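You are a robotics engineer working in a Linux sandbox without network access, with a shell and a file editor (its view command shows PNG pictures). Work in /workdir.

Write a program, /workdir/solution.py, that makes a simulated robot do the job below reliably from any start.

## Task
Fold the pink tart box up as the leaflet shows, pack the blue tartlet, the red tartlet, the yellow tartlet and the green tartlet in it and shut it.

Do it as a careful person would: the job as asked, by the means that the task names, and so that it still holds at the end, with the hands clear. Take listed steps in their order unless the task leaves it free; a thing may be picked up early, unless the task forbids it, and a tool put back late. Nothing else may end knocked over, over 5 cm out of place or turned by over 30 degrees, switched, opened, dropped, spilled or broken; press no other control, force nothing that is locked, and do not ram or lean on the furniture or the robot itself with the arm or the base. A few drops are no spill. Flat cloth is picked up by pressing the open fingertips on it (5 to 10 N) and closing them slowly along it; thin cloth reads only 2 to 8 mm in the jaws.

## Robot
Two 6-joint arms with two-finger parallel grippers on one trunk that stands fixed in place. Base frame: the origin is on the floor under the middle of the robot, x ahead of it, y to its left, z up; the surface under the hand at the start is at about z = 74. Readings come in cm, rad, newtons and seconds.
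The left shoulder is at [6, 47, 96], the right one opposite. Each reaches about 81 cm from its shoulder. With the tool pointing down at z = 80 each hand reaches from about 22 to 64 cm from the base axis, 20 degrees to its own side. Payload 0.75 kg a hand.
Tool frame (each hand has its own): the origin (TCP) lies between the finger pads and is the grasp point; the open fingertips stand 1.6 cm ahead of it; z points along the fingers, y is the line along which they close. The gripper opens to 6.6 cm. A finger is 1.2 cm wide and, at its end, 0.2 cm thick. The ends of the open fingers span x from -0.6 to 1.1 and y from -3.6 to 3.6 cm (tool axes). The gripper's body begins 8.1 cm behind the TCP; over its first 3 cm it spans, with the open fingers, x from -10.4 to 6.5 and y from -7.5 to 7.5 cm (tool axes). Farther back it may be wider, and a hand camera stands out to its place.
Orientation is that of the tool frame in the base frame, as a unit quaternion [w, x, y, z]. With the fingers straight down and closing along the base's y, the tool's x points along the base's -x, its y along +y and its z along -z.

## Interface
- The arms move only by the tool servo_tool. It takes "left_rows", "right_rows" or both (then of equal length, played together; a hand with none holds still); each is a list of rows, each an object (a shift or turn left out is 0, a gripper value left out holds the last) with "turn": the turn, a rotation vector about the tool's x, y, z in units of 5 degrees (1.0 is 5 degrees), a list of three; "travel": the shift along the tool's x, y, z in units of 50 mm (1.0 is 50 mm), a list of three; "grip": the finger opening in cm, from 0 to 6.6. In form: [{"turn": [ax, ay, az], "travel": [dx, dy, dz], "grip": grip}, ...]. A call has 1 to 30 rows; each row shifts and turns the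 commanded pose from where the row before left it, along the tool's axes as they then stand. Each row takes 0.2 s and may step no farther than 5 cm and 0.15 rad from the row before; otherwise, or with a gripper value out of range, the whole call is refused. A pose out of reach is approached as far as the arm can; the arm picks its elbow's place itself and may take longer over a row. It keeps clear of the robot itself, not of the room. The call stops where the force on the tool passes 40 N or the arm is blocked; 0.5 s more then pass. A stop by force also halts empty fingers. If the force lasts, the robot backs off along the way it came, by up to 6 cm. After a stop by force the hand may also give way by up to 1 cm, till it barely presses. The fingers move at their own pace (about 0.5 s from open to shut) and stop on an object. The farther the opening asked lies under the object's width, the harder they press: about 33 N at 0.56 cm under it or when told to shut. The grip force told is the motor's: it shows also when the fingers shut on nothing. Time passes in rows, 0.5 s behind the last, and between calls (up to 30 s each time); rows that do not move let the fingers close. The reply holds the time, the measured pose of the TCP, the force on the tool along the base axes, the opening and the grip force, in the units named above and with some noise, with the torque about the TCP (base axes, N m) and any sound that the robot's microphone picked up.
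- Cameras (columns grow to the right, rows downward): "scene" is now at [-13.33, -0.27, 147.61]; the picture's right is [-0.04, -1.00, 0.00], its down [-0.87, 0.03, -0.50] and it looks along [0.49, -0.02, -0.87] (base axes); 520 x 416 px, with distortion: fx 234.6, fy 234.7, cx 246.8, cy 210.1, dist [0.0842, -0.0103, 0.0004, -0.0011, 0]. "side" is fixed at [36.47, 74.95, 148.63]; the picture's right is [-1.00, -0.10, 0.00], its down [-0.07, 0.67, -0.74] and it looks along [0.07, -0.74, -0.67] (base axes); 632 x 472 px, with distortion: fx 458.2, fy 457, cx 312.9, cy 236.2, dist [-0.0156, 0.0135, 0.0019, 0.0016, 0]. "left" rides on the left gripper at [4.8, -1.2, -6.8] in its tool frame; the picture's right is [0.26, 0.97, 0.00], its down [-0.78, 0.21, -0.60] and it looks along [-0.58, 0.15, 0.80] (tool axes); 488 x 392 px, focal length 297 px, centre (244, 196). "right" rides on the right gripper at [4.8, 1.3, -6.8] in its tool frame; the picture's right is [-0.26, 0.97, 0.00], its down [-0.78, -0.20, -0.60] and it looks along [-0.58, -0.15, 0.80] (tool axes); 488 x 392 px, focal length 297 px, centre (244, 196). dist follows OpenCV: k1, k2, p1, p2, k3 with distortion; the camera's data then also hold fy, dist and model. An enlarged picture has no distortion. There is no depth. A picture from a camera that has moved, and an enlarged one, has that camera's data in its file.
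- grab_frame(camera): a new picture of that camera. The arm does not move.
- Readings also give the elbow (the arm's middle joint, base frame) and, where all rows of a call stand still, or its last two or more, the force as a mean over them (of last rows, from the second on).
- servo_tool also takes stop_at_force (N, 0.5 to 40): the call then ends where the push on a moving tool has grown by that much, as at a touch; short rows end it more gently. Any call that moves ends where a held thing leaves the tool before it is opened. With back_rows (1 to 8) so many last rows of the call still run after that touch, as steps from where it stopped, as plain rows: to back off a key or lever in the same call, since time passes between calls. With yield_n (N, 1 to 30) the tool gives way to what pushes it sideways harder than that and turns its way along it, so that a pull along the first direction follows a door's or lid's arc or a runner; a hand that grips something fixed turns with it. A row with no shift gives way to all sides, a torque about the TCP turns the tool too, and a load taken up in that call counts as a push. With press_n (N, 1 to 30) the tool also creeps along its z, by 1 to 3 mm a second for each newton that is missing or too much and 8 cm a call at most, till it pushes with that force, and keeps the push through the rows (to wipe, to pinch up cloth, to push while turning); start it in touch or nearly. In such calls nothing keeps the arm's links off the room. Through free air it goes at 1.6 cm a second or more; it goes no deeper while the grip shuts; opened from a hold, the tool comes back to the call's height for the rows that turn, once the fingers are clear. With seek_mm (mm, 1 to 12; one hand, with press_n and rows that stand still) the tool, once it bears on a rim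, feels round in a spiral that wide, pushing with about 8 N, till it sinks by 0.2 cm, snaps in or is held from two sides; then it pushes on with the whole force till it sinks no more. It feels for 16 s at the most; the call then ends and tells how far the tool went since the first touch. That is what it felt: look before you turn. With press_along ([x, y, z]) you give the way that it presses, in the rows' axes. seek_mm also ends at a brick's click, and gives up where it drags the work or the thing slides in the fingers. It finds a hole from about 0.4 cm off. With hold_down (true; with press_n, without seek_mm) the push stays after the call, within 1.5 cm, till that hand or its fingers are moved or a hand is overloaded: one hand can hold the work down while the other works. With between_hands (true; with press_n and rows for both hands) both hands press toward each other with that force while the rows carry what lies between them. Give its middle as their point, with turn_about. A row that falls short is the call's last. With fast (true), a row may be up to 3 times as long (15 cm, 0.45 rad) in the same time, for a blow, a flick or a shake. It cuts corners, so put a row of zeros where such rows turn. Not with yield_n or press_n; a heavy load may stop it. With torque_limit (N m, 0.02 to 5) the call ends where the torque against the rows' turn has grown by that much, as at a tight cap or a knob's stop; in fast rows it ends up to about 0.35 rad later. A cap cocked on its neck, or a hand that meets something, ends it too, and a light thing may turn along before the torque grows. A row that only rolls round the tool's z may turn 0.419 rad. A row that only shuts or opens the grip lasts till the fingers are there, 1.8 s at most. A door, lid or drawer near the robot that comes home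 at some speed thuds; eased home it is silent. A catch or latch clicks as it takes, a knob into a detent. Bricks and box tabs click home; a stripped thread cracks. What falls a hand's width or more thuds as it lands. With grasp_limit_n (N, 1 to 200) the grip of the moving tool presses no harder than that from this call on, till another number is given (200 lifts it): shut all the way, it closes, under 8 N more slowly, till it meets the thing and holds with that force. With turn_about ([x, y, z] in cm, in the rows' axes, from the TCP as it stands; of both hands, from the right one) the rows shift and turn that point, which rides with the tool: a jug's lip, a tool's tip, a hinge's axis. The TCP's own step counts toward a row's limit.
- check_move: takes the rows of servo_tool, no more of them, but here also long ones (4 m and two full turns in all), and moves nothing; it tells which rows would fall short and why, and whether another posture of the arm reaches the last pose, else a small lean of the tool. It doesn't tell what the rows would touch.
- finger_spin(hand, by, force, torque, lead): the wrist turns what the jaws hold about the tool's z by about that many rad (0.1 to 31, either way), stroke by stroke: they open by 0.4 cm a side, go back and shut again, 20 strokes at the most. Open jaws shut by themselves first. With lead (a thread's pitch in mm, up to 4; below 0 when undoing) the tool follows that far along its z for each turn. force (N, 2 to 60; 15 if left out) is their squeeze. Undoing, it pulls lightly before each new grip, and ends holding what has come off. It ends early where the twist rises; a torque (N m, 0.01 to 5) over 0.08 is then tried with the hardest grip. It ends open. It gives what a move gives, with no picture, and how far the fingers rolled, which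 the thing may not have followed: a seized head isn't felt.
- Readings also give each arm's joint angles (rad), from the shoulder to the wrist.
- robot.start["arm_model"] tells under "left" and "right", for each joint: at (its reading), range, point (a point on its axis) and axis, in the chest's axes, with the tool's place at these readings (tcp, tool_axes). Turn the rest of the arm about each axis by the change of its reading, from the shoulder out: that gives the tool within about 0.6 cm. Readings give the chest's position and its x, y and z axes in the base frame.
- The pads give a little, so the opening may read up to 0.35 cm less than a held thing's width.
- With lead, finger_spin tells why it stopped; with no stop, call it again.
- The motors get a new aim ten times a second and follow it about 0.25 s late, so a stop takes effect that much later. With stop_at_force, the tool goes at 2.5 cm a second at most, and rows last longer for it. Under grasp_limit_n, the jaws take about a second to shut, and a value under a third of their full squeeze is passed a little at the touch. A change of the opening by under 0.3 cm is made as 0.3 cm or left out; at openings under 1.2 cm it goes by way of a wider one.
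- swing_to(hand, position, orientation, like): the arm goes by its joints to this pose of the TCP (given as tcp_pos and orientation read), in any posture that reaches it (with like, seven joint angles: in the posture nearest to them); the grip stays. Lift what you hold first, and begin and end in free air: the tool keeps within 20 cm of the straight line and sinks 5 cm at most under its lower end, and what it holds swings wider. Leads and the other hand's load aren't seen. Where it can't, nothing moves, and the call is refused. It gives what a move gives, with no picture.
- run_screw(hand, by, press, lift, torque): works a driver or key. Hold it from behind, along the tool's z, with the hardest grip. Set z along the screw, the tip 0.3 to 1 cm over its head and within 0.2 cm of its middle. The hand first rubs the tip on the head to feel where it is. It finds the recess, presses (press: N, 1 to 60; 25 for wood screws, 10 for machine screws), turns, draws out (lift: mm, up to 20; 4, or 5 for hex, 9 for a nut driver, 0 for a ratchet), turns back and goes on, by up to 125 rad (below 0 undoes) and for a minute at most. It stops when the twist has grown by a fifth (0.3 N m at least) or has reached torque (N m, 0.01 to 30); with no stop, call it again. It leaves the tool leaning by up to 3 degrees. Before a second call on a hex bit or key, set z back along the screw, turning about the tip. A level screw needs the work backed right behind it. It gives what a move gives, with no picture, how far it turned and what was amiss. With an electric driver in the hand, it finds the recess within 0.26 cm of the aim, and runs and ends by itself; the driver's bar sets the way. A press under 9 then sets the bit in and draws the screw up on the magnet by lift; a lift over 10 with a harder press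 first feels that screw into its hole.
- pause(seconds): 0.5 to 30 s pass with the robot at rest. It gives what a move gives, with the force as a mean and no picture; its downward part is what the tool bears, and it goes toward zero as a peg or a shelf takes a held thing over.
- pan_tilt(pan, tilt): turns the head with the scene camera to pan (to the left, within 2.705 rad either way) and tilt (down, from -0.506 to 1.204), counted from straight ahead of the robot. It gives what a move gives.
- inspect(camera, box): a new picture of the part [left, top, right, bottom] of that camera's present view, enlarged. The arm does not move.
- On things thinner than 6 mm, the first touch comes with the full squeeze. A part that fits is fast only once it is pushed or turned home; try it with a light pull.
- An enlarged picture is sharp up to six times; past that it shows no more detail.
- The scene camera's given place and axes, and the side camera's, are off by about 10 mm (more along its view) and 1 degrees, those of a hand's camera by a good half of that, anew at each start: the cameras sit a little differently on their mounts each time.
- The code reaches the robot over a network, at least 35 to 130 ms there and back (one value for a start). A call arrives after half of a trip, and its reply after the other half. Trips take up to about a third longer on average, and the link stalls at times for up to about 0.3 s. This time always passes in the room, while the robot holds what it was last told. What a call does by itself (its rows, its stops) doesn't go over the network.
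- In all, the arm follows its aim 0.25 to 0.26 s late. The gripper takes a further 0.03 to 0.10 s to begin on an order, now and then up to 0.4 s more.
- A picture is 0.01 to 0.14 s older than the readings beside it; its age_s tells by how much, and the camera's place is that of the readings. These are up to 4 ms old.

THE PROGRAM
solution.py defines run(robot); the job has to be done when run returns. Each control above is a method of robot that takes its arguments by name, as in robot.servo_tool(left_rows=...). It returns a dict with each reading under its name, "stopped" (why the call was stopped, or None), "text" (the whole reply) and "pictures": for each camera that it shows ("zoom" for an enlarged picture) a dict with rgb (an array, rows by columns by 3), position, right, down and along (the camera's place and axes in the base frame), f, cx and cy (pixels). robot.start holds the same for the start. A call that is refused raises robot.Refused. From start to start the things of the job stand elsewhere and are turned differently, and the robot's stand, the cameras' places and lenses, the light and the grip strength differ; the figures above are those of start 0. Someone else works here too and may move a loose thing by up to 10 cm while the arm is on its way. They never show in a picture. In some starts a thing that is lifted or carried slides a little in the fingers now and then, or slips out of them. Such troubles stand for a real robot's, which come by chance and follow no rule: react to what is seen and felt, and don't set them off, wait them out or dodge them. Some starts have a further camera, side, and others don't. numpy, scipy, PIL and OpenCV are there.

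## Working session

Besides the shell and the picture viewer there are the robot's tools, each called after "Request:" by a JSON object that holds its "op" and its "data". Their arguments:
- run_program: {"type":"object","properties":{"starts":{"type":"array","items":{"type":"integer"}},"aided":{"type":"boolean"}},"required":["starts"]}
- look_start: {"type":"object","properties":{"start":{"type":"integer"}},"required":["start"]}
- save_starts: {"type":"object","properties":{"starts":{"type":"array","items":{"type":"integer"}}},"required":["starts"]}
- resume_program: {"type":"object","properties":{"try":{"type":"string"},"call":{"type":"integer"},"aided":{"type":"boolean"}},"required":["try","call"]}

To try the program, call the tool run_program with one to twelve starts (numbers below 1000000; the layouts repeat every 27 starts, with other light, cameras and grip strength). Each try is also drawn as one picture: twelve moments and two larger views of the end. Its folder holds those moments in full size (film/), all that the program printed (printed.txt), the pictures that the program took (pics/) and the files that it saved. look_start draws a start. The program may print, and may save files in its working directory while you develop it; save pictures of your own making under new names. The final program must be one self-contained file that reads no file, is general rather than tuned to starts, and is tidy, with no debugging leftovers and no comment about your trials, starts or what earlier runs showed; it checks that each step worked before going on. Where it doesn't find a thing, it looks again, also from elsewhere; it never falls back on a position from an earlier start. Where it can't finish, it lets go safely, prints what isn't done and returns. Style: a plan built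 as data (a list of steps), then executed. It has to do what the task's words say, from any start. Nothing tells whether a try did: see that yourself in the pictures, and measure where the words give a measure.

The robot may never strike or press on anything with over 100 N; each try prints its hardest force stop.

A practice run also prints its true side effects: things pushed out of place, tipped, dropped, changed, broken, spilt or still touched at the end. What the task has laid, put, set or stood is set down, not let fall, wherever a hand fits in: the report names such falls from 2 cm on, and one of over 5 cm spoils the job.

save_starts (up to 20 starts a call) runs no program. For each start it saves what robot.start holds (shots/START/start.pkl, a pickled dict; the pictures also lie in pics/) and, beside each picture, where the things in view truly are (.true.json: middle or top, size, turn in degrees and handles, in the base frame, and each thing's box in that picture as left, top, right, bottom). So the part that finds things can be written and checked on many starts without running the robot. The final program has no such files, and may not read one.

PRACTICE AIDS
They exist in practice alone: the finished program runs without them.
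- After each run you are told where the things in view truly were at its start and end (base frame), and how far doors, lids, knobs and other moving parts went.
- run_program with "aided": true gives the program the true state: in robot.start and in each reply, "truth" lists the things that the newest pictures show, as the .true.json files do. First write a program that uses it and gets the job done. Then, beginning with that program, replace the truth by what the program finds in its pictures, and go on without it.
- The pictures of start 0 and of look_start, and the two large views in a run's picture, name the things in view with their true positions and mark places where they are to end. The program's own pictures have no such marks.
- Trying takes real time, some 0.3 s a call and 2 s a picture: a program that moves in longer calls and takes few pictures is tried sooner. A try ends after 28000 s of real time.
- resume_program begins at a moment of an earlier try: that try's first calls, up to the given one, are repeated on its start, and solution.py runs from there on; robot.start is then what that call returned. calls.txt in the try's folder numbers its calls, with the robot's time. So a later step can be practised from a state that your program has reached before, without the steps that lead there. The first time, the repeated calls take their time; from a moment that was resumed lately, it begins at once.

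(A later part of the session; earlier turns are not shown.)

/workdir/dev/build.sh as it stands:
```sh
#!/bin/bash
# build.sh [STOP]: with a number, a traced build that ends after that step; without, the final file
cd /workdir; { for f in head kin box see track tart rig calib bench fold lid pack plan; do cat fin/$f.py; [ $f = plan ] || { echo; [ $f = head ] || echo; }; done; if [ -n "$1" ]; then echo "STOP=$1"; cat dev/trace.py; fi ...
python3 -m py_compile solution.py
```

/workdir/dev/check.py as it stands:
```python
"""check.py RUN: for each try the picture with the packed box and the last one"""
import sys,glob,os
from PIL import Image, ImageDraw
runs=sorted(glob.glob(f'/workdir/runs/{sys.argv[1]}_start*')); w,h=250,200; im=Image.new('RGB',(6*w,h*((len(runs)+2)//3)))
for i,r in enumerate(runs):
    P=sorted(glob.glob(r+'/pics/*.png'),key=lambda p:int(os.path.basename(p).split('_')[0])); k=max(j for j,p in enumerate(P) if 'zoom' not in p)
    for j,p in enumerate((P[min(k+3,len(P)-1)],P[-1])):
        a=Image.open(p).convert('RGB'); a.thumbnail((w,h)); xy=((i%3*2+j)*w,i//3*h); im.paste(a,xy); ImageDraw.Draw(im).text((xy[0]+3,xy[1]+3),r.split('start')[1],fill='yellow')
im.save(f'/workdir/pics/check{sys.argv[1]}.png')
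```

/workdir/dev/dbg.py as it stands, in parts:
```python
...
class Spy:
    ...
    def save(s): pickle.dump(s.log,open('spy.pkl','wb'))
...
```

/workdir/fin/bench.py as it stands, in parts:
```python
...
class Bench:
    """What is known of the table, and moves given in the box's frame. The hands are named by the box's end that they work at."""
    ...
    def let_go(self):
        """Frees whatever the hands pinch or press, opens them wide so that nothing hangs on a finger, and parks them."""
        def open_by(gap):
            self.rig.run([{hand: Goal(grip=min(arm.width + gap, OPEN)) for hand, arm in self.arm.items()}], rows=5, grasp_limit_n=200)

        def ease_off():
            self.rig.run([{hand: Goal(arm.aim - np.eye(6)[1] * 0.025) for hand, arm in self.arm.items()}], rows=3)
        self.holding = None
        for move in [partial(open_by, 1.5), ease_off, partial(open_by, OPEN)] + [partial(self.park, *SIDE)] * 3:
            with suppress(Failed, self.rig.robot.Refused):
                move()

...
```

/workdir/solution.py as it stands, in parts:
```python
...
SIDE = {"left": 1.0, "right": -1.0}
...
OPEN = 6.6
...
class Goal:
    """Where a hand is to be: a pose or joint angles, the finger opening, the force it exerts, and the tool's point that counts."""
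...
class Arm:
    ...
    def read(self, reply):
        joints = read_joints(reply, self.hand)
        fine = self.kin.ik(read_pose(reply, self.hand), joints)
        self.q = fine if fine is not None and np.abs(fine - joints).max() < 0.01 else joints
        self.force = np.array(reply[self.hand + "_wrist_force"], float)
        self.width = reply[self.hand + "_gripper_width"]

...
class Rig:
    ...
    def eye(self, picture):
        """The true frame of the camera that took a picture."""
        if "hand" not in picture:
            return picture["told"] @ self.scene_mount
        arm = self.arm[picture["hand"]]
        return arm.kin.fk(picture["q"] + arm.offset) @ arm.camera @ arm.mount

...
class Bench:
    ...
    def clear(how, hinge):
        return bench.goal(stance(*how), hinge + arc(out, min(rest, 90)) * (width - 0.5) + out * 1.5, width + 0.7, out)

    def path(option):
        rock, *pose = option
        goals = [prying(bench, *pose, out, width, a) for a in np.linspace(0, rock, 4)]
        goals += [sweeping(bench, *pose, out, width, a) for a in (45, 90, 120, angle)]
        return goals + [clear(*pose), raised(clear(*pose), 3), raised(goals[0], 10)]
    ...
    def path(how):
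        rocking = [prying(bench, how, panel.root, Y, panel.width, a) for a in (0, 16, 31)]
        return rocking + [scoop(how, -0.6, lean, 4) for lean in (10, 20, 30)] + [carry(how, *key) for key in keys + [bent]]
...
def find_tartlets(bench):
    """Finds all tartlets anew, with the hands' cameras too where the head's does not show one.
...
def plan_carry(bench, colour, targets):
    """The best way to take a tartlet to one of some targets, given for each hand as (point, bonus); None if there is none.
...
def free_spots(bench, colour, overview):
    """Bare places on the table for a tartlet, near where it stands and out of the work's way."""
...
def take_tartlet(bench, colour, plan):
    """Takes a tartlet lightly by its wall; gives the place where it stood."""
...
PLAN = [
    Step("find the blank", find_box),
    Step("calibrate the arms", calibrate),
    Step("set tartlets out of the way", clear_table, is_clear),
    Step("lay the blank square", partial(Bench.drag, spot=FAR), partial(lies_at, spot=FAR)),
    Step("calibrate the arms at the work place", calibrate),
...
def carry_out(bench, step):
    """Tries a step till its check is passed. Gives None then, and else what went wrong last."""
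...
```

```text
truly, parts that move: pink tart box lid turns from 90 (shut) to 0 (open) degrees: -0 at the start, -0.4 to 93.6 on the way, 93.6 at the end; pink tart box left lid wing turns from 90 (shut) to 0 (open) degrees: 0 at the start, 0 to 163.1 on the way, 88.8 at the end; pink tart box lid flap turns from 90 (shut) to 0 (open) degrees: 0 at the start, -40.8 to 133.4 on the way, 86.2 at the end; pink tart box left front ear turns from 90 (shut) to 0 (open) degrees: -0 at the start, -61.4 to 156.7 on the way, 89.6 at the end; pink tart box inner wall turns from 90 (shut) to 0 (open) degrees: -0 at the start, -0 to 136.5 on the way, 91.6 at the end; pink tart box right lid wing turns from 90 (shut) to 0 (open) degrees: 0 at the start, 0 to 168.6 on the way, 98.4 at the end; pink tart box back wall turns from 90 (shut) to 0 (open) degrees: -0 at the start, -1.1 to 90.5 on the way, 87.9 at the end; pink tart box wall top turns from 90 (shut) to 0 (open) degrees: -0 at the start, -2.6 to 89 on the way, 87.6 at the end
The box is folded, packed and shut.

start 1075: the program ran to its end; ended at 1450 s after 640 calls; force stops 0; side effects: tart blue broken; picture: runs/075_start1075/film.png
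truly, at the start (base frame, cm): pink tart box middle [42.6, -5.4, 74.1], turned 4.0 degrees; blue tartlet middle [41.3, 34.7, 75.4], turned -26.0 degrees; pink tart box inside top [42.6, -5.3, 74.3], turned 4.0 degrees; red tartlet middle [51.4, 34.5, 75.4], turned -76.0 degrees; yellow tartlet middle [42.4, -34.0, 75.4], turned -140.0 degrees; green tartlet middle [63.2, -25.0, 75.4], turned 173.0 degrees; pink tart box left lid wing middle [31.4, 15.8, 74.1], turned to 0.0 degrees (shut 90.0, open 0.0); pink tart box left back ear middle [31.0, 4.6, 74.1], turned to 0.0 degrees (shut 90.0, open 0.0); pink tart box left front ear middle [32.3, -16.8, 74.1], turned to -0.0 degrees (shut 90.0, open 0.0); pink tart box lid middle [41.3, 16.1, 74.1], turned to 0.0 degrees (shut 90.0, open 0.0); pink tart box left side middle [31.6, -6.1, 74.1], turned to -0.0 degrees (shut 90.0, open 0.0); pink tart box back wall middle [42.0, 5.6, 74.1], turned to -0.0 degrees (shut 90.0, open 0.0); pink tart box front wall middle [43.3, -16.4, 74.1], turned to -0.0 degrees (shut 90.0, open 0.0); pink tart box wall top middle [43.5, -19.6, 74.1], turned to -0.0 degrees (shut 90.0, open 0.0); pink tart box lid flap middle [40.7, 26.1, 74.1], turned to 0.0 degrees (shut 90.0, open 0.0); pink tart box inner wall middle [43.7, -22.8, 74.1], turned to -0.0 degrees (shut 90.0, open 0.0)
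truly, at the end (base frame, cm): pink tart box middle [42.4, -1.0, 74.1], turned 9.0 degrees; blue tartlet middle [39.7, -3.4, 75.6], turned 39.0 degrees; pink tart box inside top [42.4, -0.8, 74.3], turned 9.0 degrees; red tartlet middle [46.0, -2.7, 75.7], turned -119.0 degrees; yellow tartlet middle [44.9, 3.8, 75.7], turned -144.0 degrees; green tartlet middle [39.6, 2.8, 75.7], turned -142.0 degrees; pink tart box left front ear middle [38.5, -9.6, 77.0], turned to 89.6 degrees (shut 90.0, open 0.0); pink tart box wall top middle [43.7, -8.7, 79.9], turned to 89.5 degrees (shut 90.0, open 0.0); pink tart box front wall middle [43.7, -9.1, 77.0], turned to 89.5 degrees (shut 90.0, open 0.0); pink tart box inner wall middle [43.6, -8.3, 77.0], turned to 89.7 degrees (shut 90.0, open 0.0); pink tart box lid flap middle [43.5, -7.9, 77.0], turned to 86.3 degrees (shut 90.0, open 0.0); pink tart box back wall middle [41.1, 7.2, 77.0], turned to 88.0 degrees (shut 90.0, open 0.0); pink tart box left back ear middle [36.0, 5.9, 77.0], turned to 90.8 degrees (shut 90.0, open 0.0); pink tart box right back ear middle [46.3, 7.5, 77.0], turned to 91.0 degrees (shut 90.0, open 0.0); pink tart box right front ear middle [48.8, -7.9, 77.0], turned to 89.6 degrees (shut 90.0, open 0.0); pink tart box left side middle [34.3, -2.3, 77.0], turned to 89.7 degrees (shut 90.0, open 0.0)
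truly, parts that move: pink tart box left lid wing turns from 90 (shut) to 0 (open) degrees: 0 at the start, 0 to 163.5 on the way, 89.8 at the end; pink tart box left back ear turns from 90 (shut) to 0 (open) degrees: 0 at the start, -48.8 to 156.4 on the way, 90.8 at the end; pink tart box left front ear turns from 90 (shut) to 0 (open) degrees: -0 at the start, -48.9 to 155.7 on the way, 89.6 at the end; pink tart box lid turns from 90 (shut) to 0 (open) degrees: 0 at the start, -0.4 to 93.6 on the way, 93.6 at the end; pink tart box left side turns from 90 (shut) to 0 (open) degrees: -0 at the start, -0 to 152.1 on the way, 89.7 at the end; pink tart box back wall turns from 90 (shut) to 0 (open) degrees: -0 at the start, -0.7 to 90.5 on the way, 88 at the end; pink tart box front wall turns from 90 (shut) to 0 (open) degrees: -0 at the start, -0.2 to 90.5 on the way, 89.5 at the end; pink tart box wall top turns from 90 (shut) to 0 (open) degrees: -0 at the start, -2.7 to 91.1 on the way, 89.5 at the end
The box is folded, packed and shut.

start 1076: the program ran to its end; ended at 1481 s after 676 calls; force stops 0; side effects: none; picture: runs/075_start1076/film.png
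truly, at the start (base frame, cm): pink tart box middle [47.2, -3.0, 74.1], turned 21.0 degrees; blue tartlet middle [56.4, 22.4, 75.4], turned 117.0 degrees; pink tart box inside top [47.1, -2.8, 74.3], turned 21.0 degrees; red tartlet middle [58.9, 39.8, 75.4], turned 66.0 degrees; yellow tartlet middle [40.6, -24.2, 75.4], turned -99.0 degrees; green tartlet middle [30.7, -18.7, 75.4], turned 159.0 degrees; pink tart box left front ear middle [40.7, -16.9, 74.1], turned to -0.0 degrees (shut 90.0, open 0.0); pink tart box left side middle [36.9, -6.9, 74.1], turned to -0.0 degrees (shut 90.0, open 0.0); pink tart box front wall middle [51.1, -13.3, 74.1], turned to -0.0 degrees (shut 90.0, open 0.0); pink tart box wall top middle [52.2, -16.3, 74.1], turned to -0.0 degrees (shut 90.0, open 0.0); pink tart box inner wall middle [53.3, -19.2, 74.1], turned to -0.0 degrees (shut 90.0, open 0.0); pink tart box left back ear middle [33.1, 3.2, 74.1], turned to 0.0 degrees (shut 90.0, open 0.0); pink tart box left lid wing middle [30.2, 14.0, 74.1], turned to 0.0 degrees (shut 90.0, open 0.0); pink tart box lid middle [39.5, 17.2, 74.1], turned to 0.0 degrees (shut 90.0, open 0.0); pink tart box lid flap middle [36.0, 26.5, 74.1], turned to 0.0 degrees (shut 90.0, open 0.0); pink tart box right front ear middle [61.3, -9.1, 74.1], turned to -0.0 degrees (shut 90.0, open 0.0)
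truly, at the end (base frame, cm): pink tart box middle [39.6, -3.4, 74.1], turned -4.0 degrees; blue tartlet middle [36.4, -4.9, 75.7], turned 113.0 degrees; pink tart box inside top [39.6, -3.2, 74.3], turned -4.0 degrees; red tartlet middle [43.1, -5.5, 75.7], turned 27.0 degrees; yellow tartlet middle [43.0, 0.8, 75.7], turned -81.0 degrees; green tartlet middle [36.5, 1.1, 75.7], turned -162.0 degrees; pink tart box wall top middle [39.0, -11.2, 79.8], turned to 92.7 degrees (shut 90.0, open 0.0); pink tart box left front ear middle [33.8, -10.8, 77.0], turned to 89.6 degrees (shut 90.0, open 0.0); pink tart box front wall middle [39.0, -11.5, 77.0], turned to 89.5 degrees (shut 90.0, open 0.0); pink tart box inner wall middle [39.0, -10.8, 77.0], turned to 86.5 degrees (shut 90.0, open 0.0); pink tart box lid flap middle [39.1, -10.4, 76.8], turned to 85.5 degrees (shut 90.0, open 0.0); pink tart box right front ear middle [44.2, -11.6, 77.0], turned to 89.6 degrees (shut 90.0, open 0.0); pink tart box left back ear middle [35.0, 4.8, 77.0], turned to 90.0 degrees (shut 90.0, open 0.0); pink tart box back wall middle [40.2, 4.9, 77.0], turned to 88.0 degrees (shut 90.0, open 0.0); pink tart box lid middle [39.6, -2.7, 79.5], turned to 94.4 degrees (shut 90.0, open 0.0); pink tart box left side middle [31.5, -2.7, 77.0], turned to 89.9 degrees (shut 90.0, open 0.0)
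truly, parts that move: pink tart box left front ear turns from 90 (shut) to 0 (open) degrees: -0 at the start, -49.5 to 155.8 on the way, 89.6 at the end; pink tart box left side turns from 90 (shut) to 0 (open) degrees: -0 at the start, -0 to 152.3 on the way, 89.9 at the end; pink tart box front wall turns from 90 (shut) to 0 (open) degrees: -0 at the start, -0.1 to 90.6 on the way, 89.5 at the end; pink tart box wall top turns from 90 (shut) to 0 (open) degrees: -0 at the start, -0.1 to 94.1 on the way, 92.7 at the end; pink tart box inner wall turns from 90 (shut) to 0 (open) degrees: -0 at the start, -0.1 to 134.5 on the way, 86.5 at the end; pink tart box left back ear turns from 90 (shut) to 0 (open) degrees: 0 at the start, -49.4 to 155.8 on the way, 90 at the end; pink tart box left lid wing turns from 90 (shut) to 0 (open) degrees: 0 at the start, 0 to 157.1 on the way, 89.2 at the end; pink tart box lid turns from 90 (shut) to 0 (open) degrees: 0 at the start, -0.2 to 94.4 on the way, 94.4 at the end
The box is folded, packed and shut.

start 1077: the program ran to its end; ended at 1233 s after 572 calls; force stops 0; side effects: none; picture: runs/075_start1077/film.png
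truly, at the start (base frame, cm): pink tart box middle [41.1, -7.4, 74.1], turned -7.0 degrees; blue tartlet middle [54.7, 37.8, 75.4], turned -136.0 degrees; pink tart box inside top [41.1, -7.3, 74.3], turned -7.0 degrees; red tartlet middle [31.7, 29.9, 75.4], turned -167.0 degrees; yellow tartlet middle [38.2, -37.0, 75.4], turned 125.0 degrees; green tartlet middle [56.9, -28.4, 75.4], turned -146.0 degrees; pink tart box left lid wing middle [34.1, 15.5, 74.1], turned to 0.0 degrees (shut 90.0, open 0.0); pink tart box lid middle [43.9, 13.9, 74.1], turned to 0.0 degrees (shut 90.0, open 0.0); pink tart box lid flap middle [45.2, 23.9, 74.1], turned to 0.0 degrees (shut 90.0, open 0.0); pink tart box back wall middle [42.5, 3.5, 74.1], turned to -0.0 degrees (shut 90.0, open 0.0); pink tart box left back ear middle [31.6, 4.7, 74.1], turned to 0.0 degrees (shut 90.0, open 0.0); pink tart box right lid wing middle [53.8, 13.0, 74.1], turned to 0.0 degrees (shut 90.0, open 0.0); pink tart box left front ear middle [28.8, -16.7, 74.1], turned to -0.0 degrees (shut 90.0, open 0.0); pink tart box right back ear middle [53.4, 1.8, 74.1], turned to 0.0 degrees (shut 90.0, open 0.0); pink tart box front wall middle [39.7, -18.4, 74.1], turned to -0.0 degrees (shut 90.0, open 0.0); pink tart box left side middle [30.2, -6.0, 74.1], turned to -0.0 degrees (shut 90.0, open 0.0)
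truly, at the end (base frame, cm): pink tart box middle [39.5, -3.8, 74.1], turned 2.0 degrees; blue tartlet middle [42.7, -5.2, 75.7], turned 179.0 degrees; pink tart box inside top [39.5, -3.6, 74.3], turned 2.0 degrees; red tartlet middle [36.3, -5.7, 75.7], turned 166.0 degrees; yellow tartlet middle [42.7, 0.9, 75.7], turned 131.0 degrees; green tartlet middle [36.0, 0.6, 75.7], turned -28.0 degrees; pink tart box wall top middle [39.8, -11.6, 79.8], turned to 92.7 degrees (shut 90.0, open 0.0); pink tart box left front ear middle [34.6, -11.7, 77.0], turned to 89.6 degrees (shut 90.0, open 0.0); pink tart box front wall middle [39.8, -11.9, 77.0], turned to 89.5 degrees (shut 90.0, open 0.0); pink tart box inner wall middle [39.7, -11.2, 77.0], turned to 86.6 degrees (shut 90.0, open 0.0); pink tart box lid flap middle [39.7, -10.8, 76.8], turned to 85.4 degrees (shut 90.0, open 0.0); pink tart box right front ear middle [45.0, -11.4, 77.0], turned to 89.6 degrees (shut 90.0, open 0.0); pink tart box left back ear middle [34.1, 3.9, 77.0], turned to 90.1 degrees (shut 90.0, open 0.0); pink tart box back wall middle [39.3, 4.5, 77.0], turned to 88.0 degrees (shut 90.0, open 0.0); pink tart box left side middle [31.4, -4.0, 77.0], turned to 90.1 degrees (shut 90.0, open 0.0); pink tart box left lid wing middle [31.7, -3.5, 77.3], turned to 88.5 degrees (shut 90.0, open 0.0)
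truly, parts that move: pink tart box left lid wing turns from 90 (shut) to 0 (open) degrees: 0 at the start, 0 to 164.1 on the way, 88.5 at the end; pink tart box lid turns from 90 (shut) to 0 (open) degrees: 0 at the start, -0.4 to 94.4 on the way, 94.4 at the end; pink tart box lid flap turns from 90 (shut) to 0 (open) degrees: 0 at the start, -36.4 to 124.4 on the way, 85.4 at the end; pink tart box back wall turns from 90 (shut) to 0 (open) degrees: -0 at the start, -0.8 to 90.5 on the way, 88 at the end; pink tart box left back ear turns from 90 (shut) to 0 (open) degrees: 0 at the start, -53.7 to 154 on the way, 90.1 at the end; pink tart box right lid wing turns from 90 (shut) to 0 (open) degrees: 0 at the start, 0 to 164.4 on the way, 96.9 at the end; pink tart box left front ear turns from 90 (shut) to 0 (open) degrees: -0 at the start, -53.7 to 156.2 on the way, 89.6 at the end; pink tart box right back ear turns from 90 (shut) to 0 (open) degrees: 0 at the start, -70.6 to 156 on the way, 89.7 at the end
The box is folded, packed and shut.

start 1078: the program ran to its end; ended at 1436 s after 635 calls; force stops 0; side effects: none; picture: runs/075_start1078/film.png
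truly, at the start (base frame, cm): pink tart box middle [37.1, -6.0, 74.1], turned 5.0 degrees; blue tartlet middle [40.7, 36.2, 75.4], turned -72.0 degrees; pink tart box inside top [37.1, -5.8, 74.3], turned 5.0 degrees; red tartlet middle [49.4, 30.6, 75.4], turned 43.0 degrees; yellow tartlet middle [31.8, -40.3, 75.4], turned 9.0 degrees; green tartlet middle [42.2, -41.3, 75.4], turned -137.0 degrees; pink tart box wall top middle [38.3, -20.1, 74.1], turned to -0.0 degrees (shut 90.0, open 0.0); pink tart box front wall middle [38.1, -16.9, 74.1], turned to -0.0 degrees (shut 90.0, open 0.0); pink tart box inner wall middle [38.6, -23.2, 74.1], turned to -0.0 degrees (shut 90.0, open 0.0); pink tart box left front ear middle [27.1, -17.6, 74.1], turned to -0.0 degrees (shut 90.0, open 0.0); pink tart box right front ear middle [49.0, -15.7, 74.1], turned to -0.0 degrees (shut 90.0, open 0.0); pink tart box left back ear middle [25.2, 3.8, 74.1], turned to 0.0 degrees (shut 90.0, open 0.0); pink tart box left side middle [26.1, -6.9, 74.1], turned to -0.0 degrees (shut 90.0, open 0.0); pink tart box back wall middle [36.1, 5.0, 74.1], turned to -0.0 degrees (shut 90.0, open 0.0); pink tart box left lid wing middle [25.3, 15.0, 74.1], turned to 0.0 degrees (shut 90.0, open 0.0); pink tart box right side middle [48.1, -5.0, 74.1], turned to -0.0 degrees (shut 90.0, open 0.0)
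truly, at the end (base frame, cm): pink tart box middle [39.4, -2.4, 74.1], turned -1.0 degrees; blue tartlet middle [36.4, -4.3, 75.7], turned -114.0 degrees; pink tart box inside top [39.4, -2.2, 74.3], turned -1.0 degrees; red tartlet middle [42.6, -4.9, 75.7], turned 0.0 degrees; yellow tartlet middle [36.4, 1.7, 75.7], turned 71.0 degrees; green tartlet middle [42.9, 1.8, 75.7], turned -143.0 degrees; pink tart box wall top middle [39.2, -10.3, 79.8], turned to 92.6 degrees (shut 90.0, open 0.0); pink tart box left front ear middle [34.0, -10.1, 77.0], turned to 89.6 degrees (shut 90.0, open 0.0); pink tart box front wall middle [39.2, -10.6, 77.0], turned to 89.5 degrees (shut 90.0, open 0.0); pink tart box inner wall middle [39.2, -9.9, 77.0], turned to 86.7 degrees (shut 90.0, open 0.0); pink tart box lid flap middle [39.2, -9.4, 76.8], turned to 85.5 degrees (shut 90.0, open 0.0); pink tart box right front ear middle [44.4, -10.4, 77.0], turned to 89.6 degrees (shut 90.0, open 0.0); pink tart box left back ear middle [34.4, 5.5, 77.0], turned to 89.8 degrees (shut 90.0, open 0.0); pink tart box back wall middle [39.6, 5.9, 77.0], turned to 87.9 degrees (shut 90.0, open 0.0); pink tart box right back ear middle [44.8, 5.3, 77.0], turned to 89.5 degrees (shut 90.0, open 0.0)
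truly, parts that move: pink tart box wall top turns from 90 (shut) to 0 (open) degrees: -0 at the start, -0 to 94 on the way, 92.6 at the end; pink tart box front wall turns from 90 (shut) to 0 (open) degrees: -0 at the start, -0.2 to 90.5 on the way, 89.5 at the end; pink tart box inner wall turns from 90 (shut) to 0 (open) degrees: -0 at the start, -0.1 to 134.1 on the way, 86.7 at the end; pink tart box left front ear turns from 90 (shut) to 0 (open) degrees: -0 at the start, -49.6 to 154.8 on the way, 89.6 at the end; pink tart box right front ear turns from 90 (shut) to 0 (open) degrees: -0 at the start, -69.2 to 157.3 on the way, 89.6 at the end; pink tart box left back ear turns from 90 (shut) to 0 (open) degrees: 0 at the start, -49.6 to 154.9 on the way, 89.8 at the end; pink tart box left side turns from 90 (shut) to 0 (open) degrees: -0 at the start, -0 to 152.3 on the way, 89.7 at the end; pink tart box back wall turns from 90 (shut) to 0 (open) degrees: -0 at the start, -1.1 to 90.5 on the way, 87.9 at the end
The box is folded, packed and shut.

start 1079: the program ran to its end; ended at 1321 s after 614 calls; force stops 0; side effects: none; picture: runs/075_start1079/film.png
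truly, at the start (base frame, cm): pink tart box middle [39.4, 11.4, 74.1], turned 36.0 degrees; blue tartlet middle [31.2, 47.2, 75.4], turned 12.0 degrees; pink tart box inside top [39.3, 11.6, 74.3], turned 36.0 degrees; red tartlet middle [58.6, 40.0, 75.4], turned -155.0 degrees; yellow tartlet middle [52.4, -21.8, 75.4], turned 158.0 degrees; green tartlet middle [43.4, -23.7, 75.4], turned -108.0 degrees; pink tart box back wall middle [32.9, 20.4, 74.1], turned to -0.0 degrees (shut 90.0, open 0.0); pink tart box right back ear middle [42.0, 26.6, 74.1], turned to 0.0 degrees (shut 90.0, open 0.0); pink tart box lid middle [26.7, 28.9, 74.1], turned to -0.0 degrees (shut 90.0, open 0.0); pink tart box right side middle [48.3, 17.9, 74.1], turned to -0.0 degrees (shut 90.0, open 0.0); pink tart box right lid wing middle [34.6, 35.0, 74.1], turned to 0.0 degrees (shut 90.0, open 0.0); pink tart box left front ear middle [36.8, -3.7, 74.1], turned to -0.0 degrees (shut 90.0, open 0.0); pink tart box left side middle [30.5, 5.0, 74.1], turned to -0.0 degrees (shut 90.0, open 0.0); pink tart box left back ear middle [24.2, 13.7, 74.1], turned to 0.0 degrees (shut 90.0, open 0.0); pink tart box left lid wing middle [18.5, 23.3, 74.1], turned to 0.0 degrees (shut 90.0, open 0.0); pink tart box front wall middle [45.8, 2.5, 74.1], turned to -0.0 degrees (shut 90.0, open 0.0)
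truly, at the end (base frame, cm): pink tart box middle [39.3, -3.9, 74.1], turned 5.0 degrees; blue tartlet middle [42.7, -5.6, 75.7], turned -102.0 degrees; pink tart box inside top [39.3, -3.7, 74.3], turned 5.0 degrees; red tartlet middle [36.1, -6.0, 75.7], turned -163.0 degrees; yellow tartlet middle [42.2, 0.7, 75.7], turned -175.0 degrees; green tartlet middle [35.7, 0.3, 75.7], turned 6.0 degrees; pink tart box wall top middle [40.0, -11.7, 79.8], turned to 92.8 degrees (shut 90.0, open 0.0); pink tart box left front ear middle [34.8, -12.1, 77.0], turned to 89.6 degrees (shut 90.0, open 0.0); pink tart box front wall middle [40.1, -12.0, 77.0], turned to 89.5 degrees (shut 90.0, open 0.0); pink tart box inner wall middle [40.0, -11.3, 77.0], turned to 86.5 degrees (shut 90.0, open 0.0); pink tart box lid flap middle [40.0, -10.8, 76.9], turned to 85.9 degrees (shut 90.0, open 0.0); pink tart box right front ear middle [45.2, -11.2, 77.0], turned to 89.6 degrees (shut 90.0, open 0.0); pink tart box left side middle [31.2, -4.6, 77.0], turned to 89.8 degrees (shut 90.0, open 0.0); pink tart box left lid wing middle [31.6, -4.1, 77.4], turned to 88.5 degrees (shut 90.0, open 0.0); pink tart box back wall middle [38.6, 4.4, 77.0], turned to 87.9 degrees (shut 90.0, open 0.0); pink tart box left back ear middle [33.5, 3.5, 77.0], turned to 90.0 degrees (shut 90.0, open 0.0)
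truly, parts that move: pink tart box back wall turns from 90 (shut) to 0 (open) degrees: -0 at the start, -0.2 to 90.5 on the way, 87.9 at the end; pink tart box right back ear turns from 90 (shut) to 0 (open) degrees: 0 at the start, -72.1 to 156.3 on the way, 89.8 at the end; pink tart box lid turns from 90 (shut) to 0 (open) degrees: -0 at the start, -0.3 to 94 on the way, 94 at the end; pink tart box right side turns from 90 (shut) to 0 (open) degrees: -0 at the start, -0 to 159.1 on the way, 90.1 at the end; pink tart box right lid wing turns from 90 (shut) to 0 (open) degrees: 0 at the start, -0.1 to 165.2 on the way, 96.6 at the end; pink tart box left front ear turns from 90 (shut) to 0 (open) degrees: -0 at the start, -60.9 to 155.9 on the way, 89.6 at the end; pink tart box left side turns from 90 (shut) to 0 (open) degrees: -0 at the start, -0 to 155.6 on the way, 89.8 at the end; pink tart box left back ear turns from 90 (shut) to 0 (open) degrees: 0 at the start, -60.8 to 155.6 on the way, 90 at the end
The box is folded, packed and shut.

start 1080: the program ran to its end; ended at 1363 s after 640 calls; force stops 0; side effects: none; picture: runs/075_start1080/film.png
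truly, at the start (base frame, cm): pink tart box middle [41.4, -17.4, 74.1], turned -6.0 degrees; blue tartlet middle [41.5, 23.2, 75.4], turned -20.0 degrees; pink tart box inside top [41.4, -17.2, 74.3], turned -6.0 degrees; red tartlet middle [43.9, 36.4, 75.4], turned 59.0 degrees; yellow tartlet middle [28.6, -50.3, 75.4], turned -179.0 degrees; green tartlet middle [59.4, -36.7, 75.4], turned -41.0 degrees; pink tart box front wall middle [40.3, -28.4, 74.1], turned to -0.0 degrees (shut 90.0, open 0.0); pink tart box wall top middle [40.0, -31.5, 74.1], turned to -0.0 degrees (shut 90.0, open 0.0); pink tart box left front ear middle [29.4, -27.0, 74.1], turned to -0.0 degrees (shut 90.0, open 0.0); pink tart box inner wall middle [39.7, -34.7, 74.1], turned to -0.0 degrees (shut 90.0, open 0.0); pink tart box left lid wing middle [33.7, 5.4, 74.1], turned to 0.0 degrees (shut 90.0, open 0.0); pink tart box left side middle [30.4, -16.3, 74.1], turned to -0.0 degrees (shut 90.0, open 0.0); pink tart box lid middle [43.5, 4.0, 74.1], turned to 0.0 degrees (shut 90.0, open 0.0); pink tart box right front ear middle [51.3, -29.2, 74.1], turned to -0.0 degrees (shut 90.0, open 0.0); pink tart box lid flap middle [44.5, 14.0, 74.1], turned to 0.0 degrees (shut 90.0, open 0.0); pink tart box left back ear middle [31.5, -5.6, 74.1], turned to 0.0 degrees (shut 90.0, open 0.0)
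truly, at the end (base frame, cm): pink tart box middle [39.8, -2.9, 74.1], turned 1.0 degrees; blue tartlet middle [36.6, -4.3, 75.7], turned -64.0 degrees; pink tart box inside top [39.8, -2.7, 74.3], turned 1.0 degrees; red tartlet middle [42.7, -4.8, 75.7], turned -8.0 degrees; yellow tartlet middle [42.7, 1.1, 75.7], turned -26.0 degrees; green tartlet middle [36.3, 1.5, 75.7], turned 81.0 degrees; pink tart box wall top middle [40.0, -10.7, 79.8], turned to 93.5 degrees (shut 90.0, open 0.0); pink tart box left front ear middle [34.7, -10.8, 77.0], turned to 89.6 degrees (shut 90.0, open 0.0); pink tart box front wall middle [40.0, -11.0, 77.0], turned to 89.5 degrees (shut 90.0, open 0.0); pink tart box inner wall middle [40.0, -10.3, 77.0], turned to 85.8 degrees (shut 90.0, open 0.0); pink tart box lid flap middle [39.9, -9.9, 76.8], turned to 85.3 degrees (shut 90.0, open 0.0); pink tart box right front ear middle [45.2, -10.6, 77.0], turned to 89.6 degrees (shut 90.0, open 0.0); pink tart box left back ear middle [34.3, 4.8, 77.0], turned to 89.6 degrees (shut 90.0, open 0.0); pink tart box back wall middle [39.5, 5.4, 77.0], turned to 88.0 degrees (shut 90.0, open 0.0); pink tart box right back ear middle [44.8, 5.1, 77.0], turned to 89.5 degrees (shut 90.0, open 0.0)
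truly, parts that move: pink tart box front wall turns from 90 (shut) to 0 (open) degrees: -0 at the start, -0.2 to 90.5 on the way, 89.5 at the end; pink tart box wall top turns from 90 (shut) to 0 (open) degrees: -0 at the start, -2.5 to 94.2 on the way, 93.5 at the end; pink tart box left front ear turns from 90 (shut) to 0 (open) degrees: -0 at the start, -54.4 to 155.1 on the way, 89.6 at the end; pink tart box inner wall turns from 90 (shut) to 0 (open) degrees: -0 at the start, -0 to 128 on the way, 85.8 at the end; pink tart box left lid wing turns from 90 (shut) to 0 (open) degrees: 0 at the start, 0 to 157.9 on the way, 88.6 at the end; pink tart box left side turns from 90 (shut) to 0 (open) degrees: -0 at the start, -0 to 153.7 on the way, 89.8 at the end; pink tart box lid turns from 90 (shut) to 0 (open) degrees: 0 at the start, -0.4 to 94.5 on the way, 94.5 at the end; pink tart box right front ear turns from 90 (shut) to 0 (open) degrees: -0 at the start, -73.9 to 152.9 on the way, 89.6 at the end
The box is folded, packed and shut.
```

```bash
cd /workdir; python3 dev/check.py 075; python3 - <<'E'
import glob,os
from PIL import Image, ImageDraw
r='/workdir/runs/075_start1075'
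P=sorted(glob.glob(r+'/pics/*.png'),key=lambda p:int(os.path.basename(p).split('_')[0]))
H=[i for i,p in enumerate(P) if 'zoom' not in p]
print([os.path.basename(P[i]) for i in H])
Q=P[-72:]
w,h=188,150; n=8
im=Image.new('RGB',(n*w,h*((len(Q)+n-1)//n)))
for i,p in enumerate(Q):
    a=Image.open(p).convert('RGB'); a.thumbnail((w,h)); xy=(i%n*w,i//n*h); im.paste(a,xy); ImageDraw.Draw(im).text((xy[0]+3,xy[1]+3),os.path.basename(p)[:-4],fill='yellow')
im.save('/workdir/pics/mont1075.png')
E
```

```text
['000_scene.png', '000_left.png', '000_right.png', '000_side.png', '011_left.png', '012_right.png', '014_left.png', '015_right.png', '019_left.png', '020_right.png', '023_left.png', '024_right.png', '027_left.png', '028_right.png', '042_left.png', '044_left.png', '082_left.png', '083_right.png', '086_left.png', '087_right.png', '090_left.png', '091_right.png', '094_left.png', '095_right.png', '098_left.png', '099_right.png', '506_left.png', '518_left.png', '521_left.png', '542_left.png', '546_left.png', '549_left.png', '573_left.png', '577_left.png', '602_right.png', '607_right.png', '633_right.png', '637_right.png']
```

View /workdir/pics/check075.png

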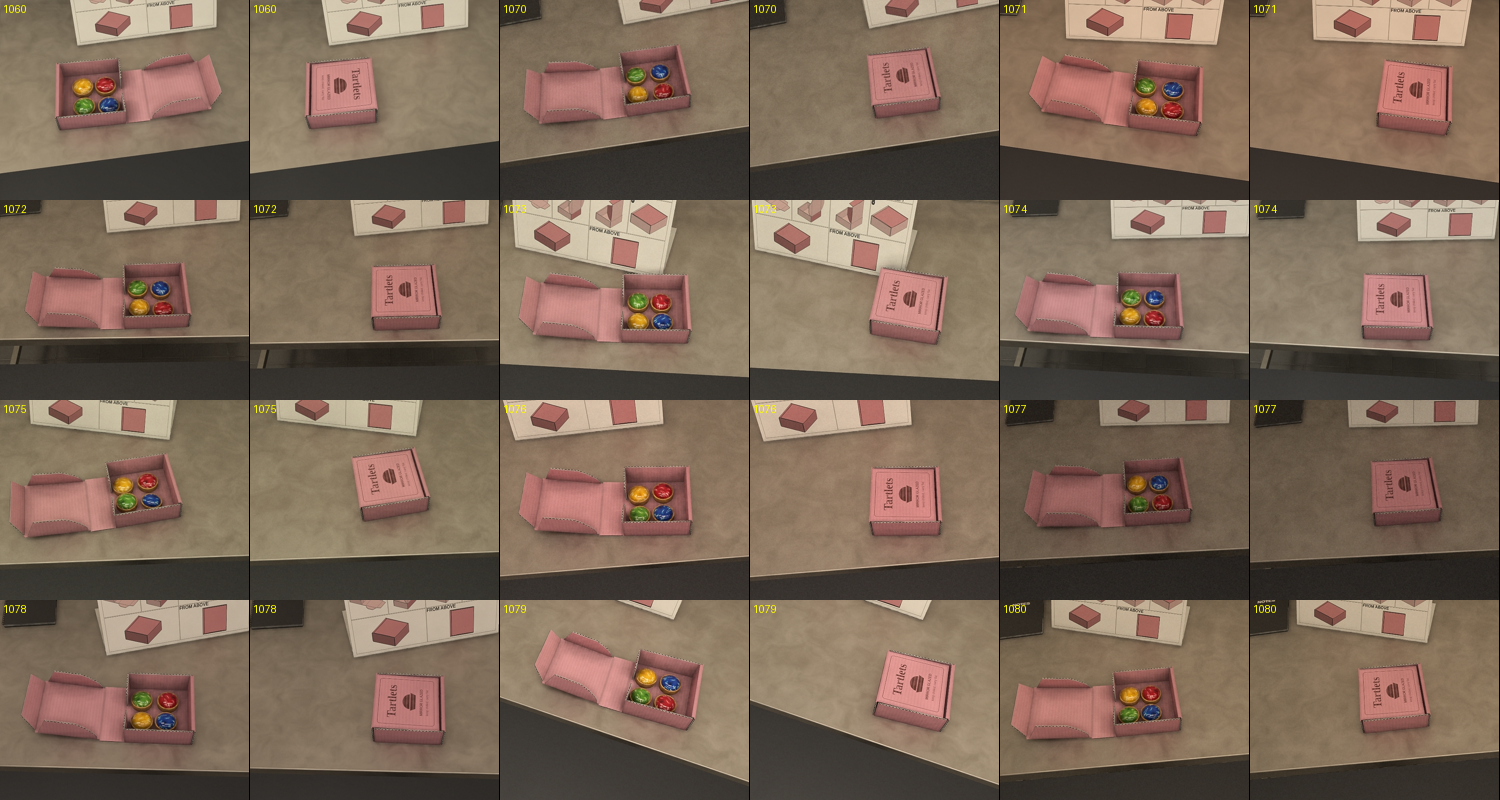

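View /workdir/pics/mont1075.png

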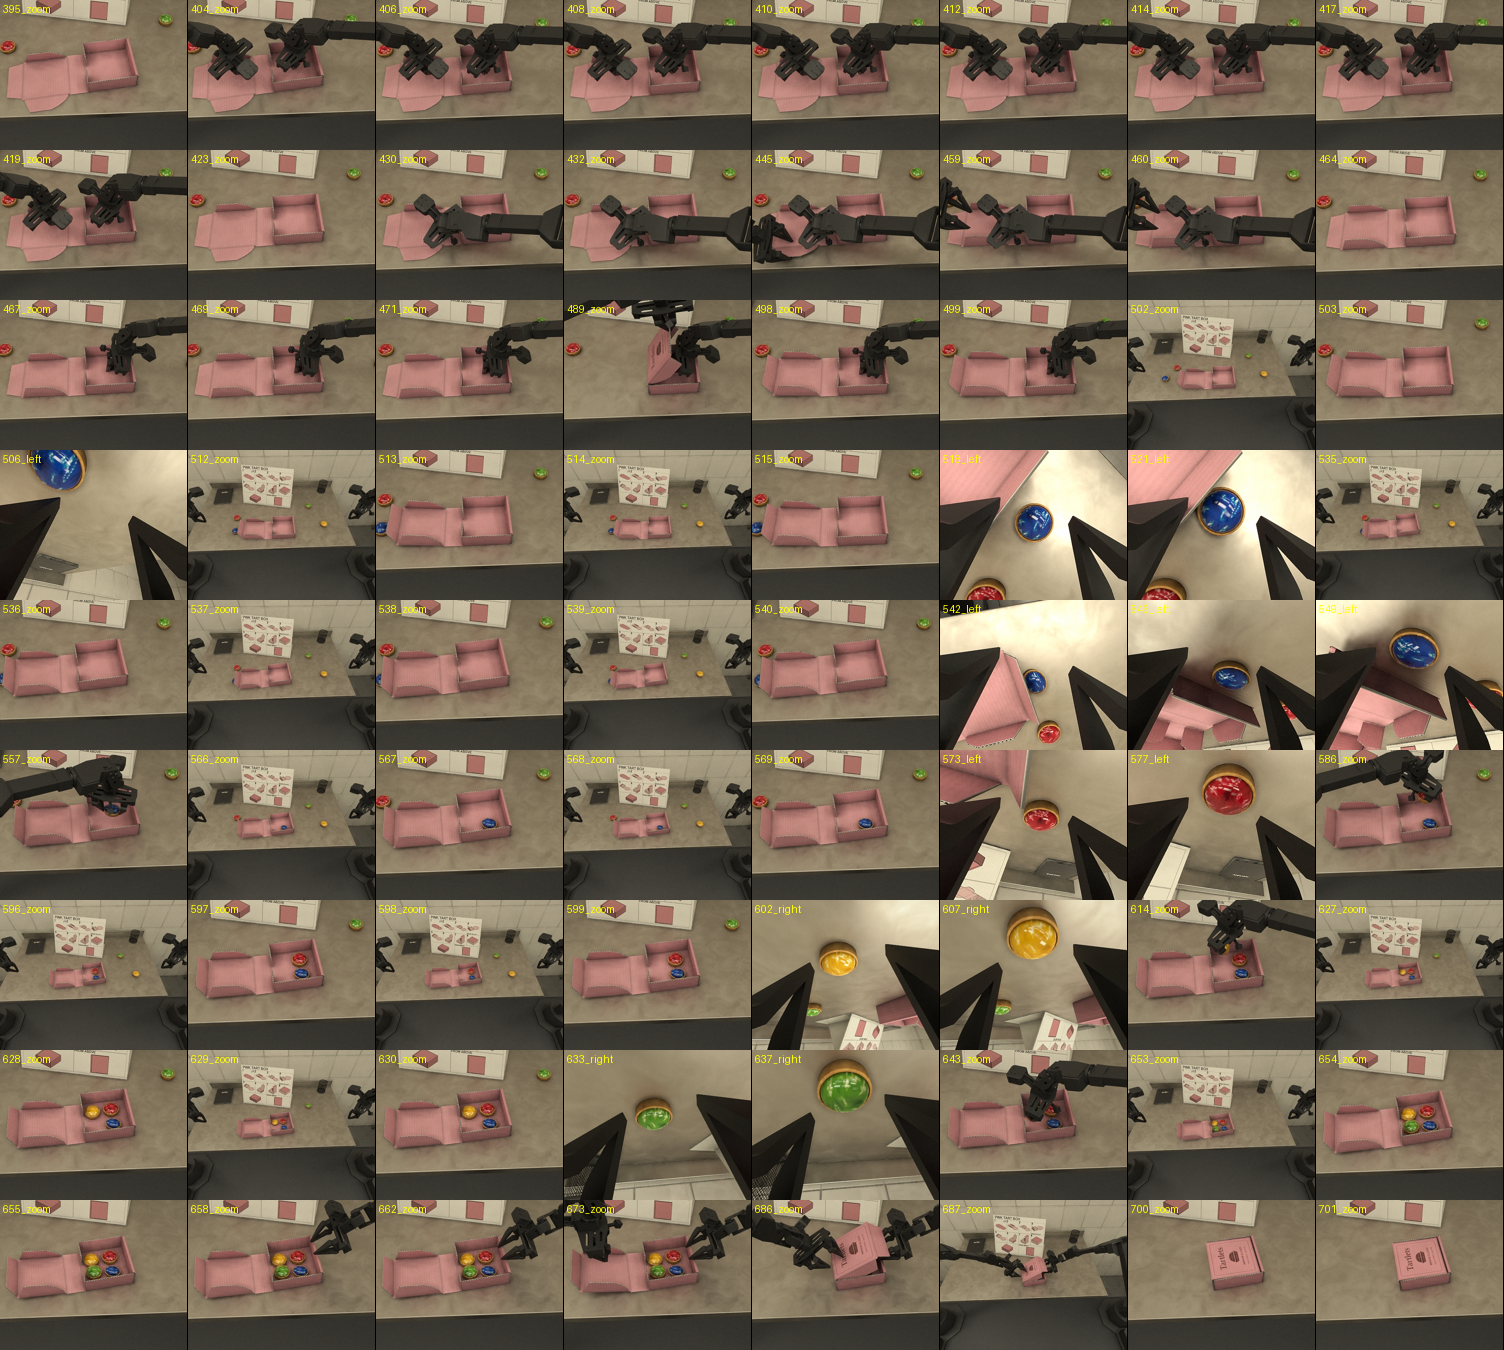

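```bash
cd /workdir && python3 - <<'E'
L=[l.split() for l in open('runs/075_start1075/calls.txt')]
g=[i for i,l in enumerate(L) if l[3]=='grab_frame' and float(l[1])>900]
print(' | '.join('%s %s %.1f'%(L[i][0],L[i][3][:5],float(L[i][1])-float(L[i-1][1])) for i in range(g[0]-2,g[5]+16)))
E
for r in runs/075_start1075 runs/075_start1072; do ls -l --time-style=full-iso $r/pics/011_left.png $r/calls.txt $r/film.png | awk '{print $7,$9}'; done; ls runs | tail -100 | cut -d_ -f1 | uniq -c | tr '\n' ' '
```

```text
449 servo 5.6 | 450 servo 1.5 | 451 grab_ 0.1 | 452 servo 2.2 | 453 servo 1.2 | 454 servo 1.8 | 455 servo 1.3 | 456 servo 3.9 | 457 inspe 0.1 | 458 inspe 0.4 | 459 inspe 0.3 | 460 inspe 0.4 | 461 servo 5.4 | 462 servo 1.0 | 463 grab_ 0.1 | 464 servo 1.2 | 465 servo 0.8 | 466 grab_ 0.2 | 467 servo 1.8 | 468 servo 0.8 | 469 servo 0.8 | 470 servo 0.9 | 471 servo 0.8 | 472 servo 40.7 | 473 servo 16.4 | 474 servo 1.3 | 475 servo 1.6 | 476 servo 1.5 | 477 servo 3.7 | 478 inspe 0.2 | 479 inspe 0.3 | 480 inspe 0.3 | 481 inspe 0.3 | 482 inspe 0.5 | 483 inspe 0.4 | 484 servo 2.6 | 485 grab_ 0.1 | 486 servo 2.3 | 487 servo 3.2 | 488 servo 1.3 | 489 grab_ 0.1 | 490 servo 1.3 | 491 servo 0.9 | 492 grab_ 0.1 | 493 servo 1.8 | 494 servo 0.8 | 495 servo 0.9 | 496 servo 3.0 | 497 servo 2.5 | 498 servo 3.6 | 499 servo 3.7 | 500 inspe 0.1 | 501 servo 1.4 | 502 servo 1.4 | 503 servo 0.9 | 504 servo 2.0 | 505 servo 1.5 | 506 servo 2.0 | 507 servo 1.1
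00:00:00.000000000 runs/075_start1075/calls.txt
00:00:00.000000000 runs/075_start1075/film.png
00:00:00.000000000 runs/075_start1075/pics/011_left.png
00:00:00.000000000 runs/075_start1072/calls.txt
00:00:00.000000000 runs/075_start1072/film.png
00:00:00.000000000 runs/075_start1072/pics/011_left.png
      3 066      12 067      12 068       1 069      12 070      12 071      12 072      12 073      12 074      12 075 
```

```bash
cd /workdir && python3 - <<'E'
p='fin/bench.py'; s=open(p).read()
for a,b in (('''opens them wide so that nothing hangs on a finger, and parks them."""
        def open_by(gap):
''','''opens them wide so that nothing hangs on a finger, and parks them.
        A limit on the grip is lifted only once the fingers are clear."""
        def open_by(gap, **options):
'''),("self.arm.items()}], rows=5, grasp_limit_n=200)","self.arm.items()}], rows=5, **options)"),
("partial(open_by, OPEN)]","partial(open_by, OPEN, grasp_limit_n=200)]")):
    assert s.count(a)==1,a; s=s.replace(a,b)
open(p,'w').write(s)
E
dev/build.sh && python3 dev/lint.py && cp solution.py keep/solution076.py && diff keep/solution075.py solution.py; grep -n grasp_limit_n solution.py
cat >> solution.py <<'E'


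def old_let_go(self):
    def open_by(gap):
        self.rig.run([{hand: Goal(grip=min(arm.width + gap, OPEN)) for hand, arm in self.arm.items()}], rows=5, grasp_limit_n=200)

    def ease_off():
        self.rig.run([{hand: Goal(arm.aim - np.eye(6)[1] * 0.025) for hand, arm in self.arm.items()}], rows=3)
    for move in [partial(open_by, 1.5), ease_off, partial(open_by, OPEN)] + [partial(self.park, *SIDE)] * 3:
        with suppress(Failed, self.rig.robot.Refused):
            move()


def run(robot):
    bench = Bench(robot)
    for step in PLAN[:2]:
        carry_out(bench, step)
    overview = find_tartlets(bench)
    for colour, go in (("blue", Bench.let_go), ("yellow", Bench.let_go), ("red", old_let_go)):
        try:
            take_tartlet(bench, colour, plan_carry(bench, colour, free_spots(bench, colour, overview)))
            print(colour, "held", [arm.width for arm in bench.arm.values()], go.__name__)
        except Exception as e:
            print(colour, "not taken", e)
        go(bench)
        print(" after", [arm.width for arm in bench.arm.values()])
E
python3 -m py_compile solution.py
```

```text
2006 lines; longest 136 ; over 140: 0 ; over 150: 0
982,984c982,985
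<         """Frees whatever the hands pinch or press, opens them wide so that nothing hangs on a finger, and parks them."""
<         def open_by(gap):
<             self.rig.run([{hand: Goal(grip=min(arm.width + gap, OPEN)) for hand, arm in self.arm.items()}], rows=5, grasp_limit_n=200)
---
>         """Frees whatever the hands pinch or press, opens them wide so that nothing hangs on a finger, and parks them.
>         A limit on the grip is lifted only once the fingers are clear."""
>         def open_by(gap, **options):
>             self.rig.run([{hand: Goal(grip=min(arm.width + gap, OPEN)) for hand, arm in self.arm.items()}], rows=5, **options)
989c990
<         for move in [partial(open_by, 1.5), ease_off, partial(open_by, OPEN)] + [partial(self.park, *SIDE)] * 3:
---
>         for move in [partial(open_by, 1.5), ease_off, partial(open_by, OPEN, grasp_limit_n=200)] + [partial(self.park, *SIDE)] * 3:
990:        for move in [partial(open_by, 1.5), ease_off, partial(open_by, OPEN, grasp_limit_n=200)] + [partial(self.park, *SIDE)] * 3:
1151:            bench.run(hand, [rocked(a, down) for a in angles], grasp_limit_n=pinch)
1155:        bench.run(hand, [at(2, 0.5)], rows=3, grasp_limit_n=200)
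1321:    bench.run(pincher, [Goal(grip=0)], rows=3, grasp_limit_n=6)
1355:    bench.run(pincher, [Goal(shifted(bench.arm[pincher].pose(), UP * 7))], grasp_limit_n=200)
1460:    bench.run(hand, [at(*now)], rows=7, grasp_limit_n=8)
1465:    bench.run(hand, [at(17, 7, 3, 9)], grasp_limit_n=200)
1706:    bench.run(hand, [Goal(grip=0.0)], rows=8, grasp_limit_n=5)
1735:    bench.run(hand, [Goal(shifted(put.at, UP * 8))], 1.5, grasp_limit_n=200)
1800:    bench.run(hand, [path[-1]] * 4 + [raised(path[-1], 6)], 1.2, grasp_limit_n=200)
```

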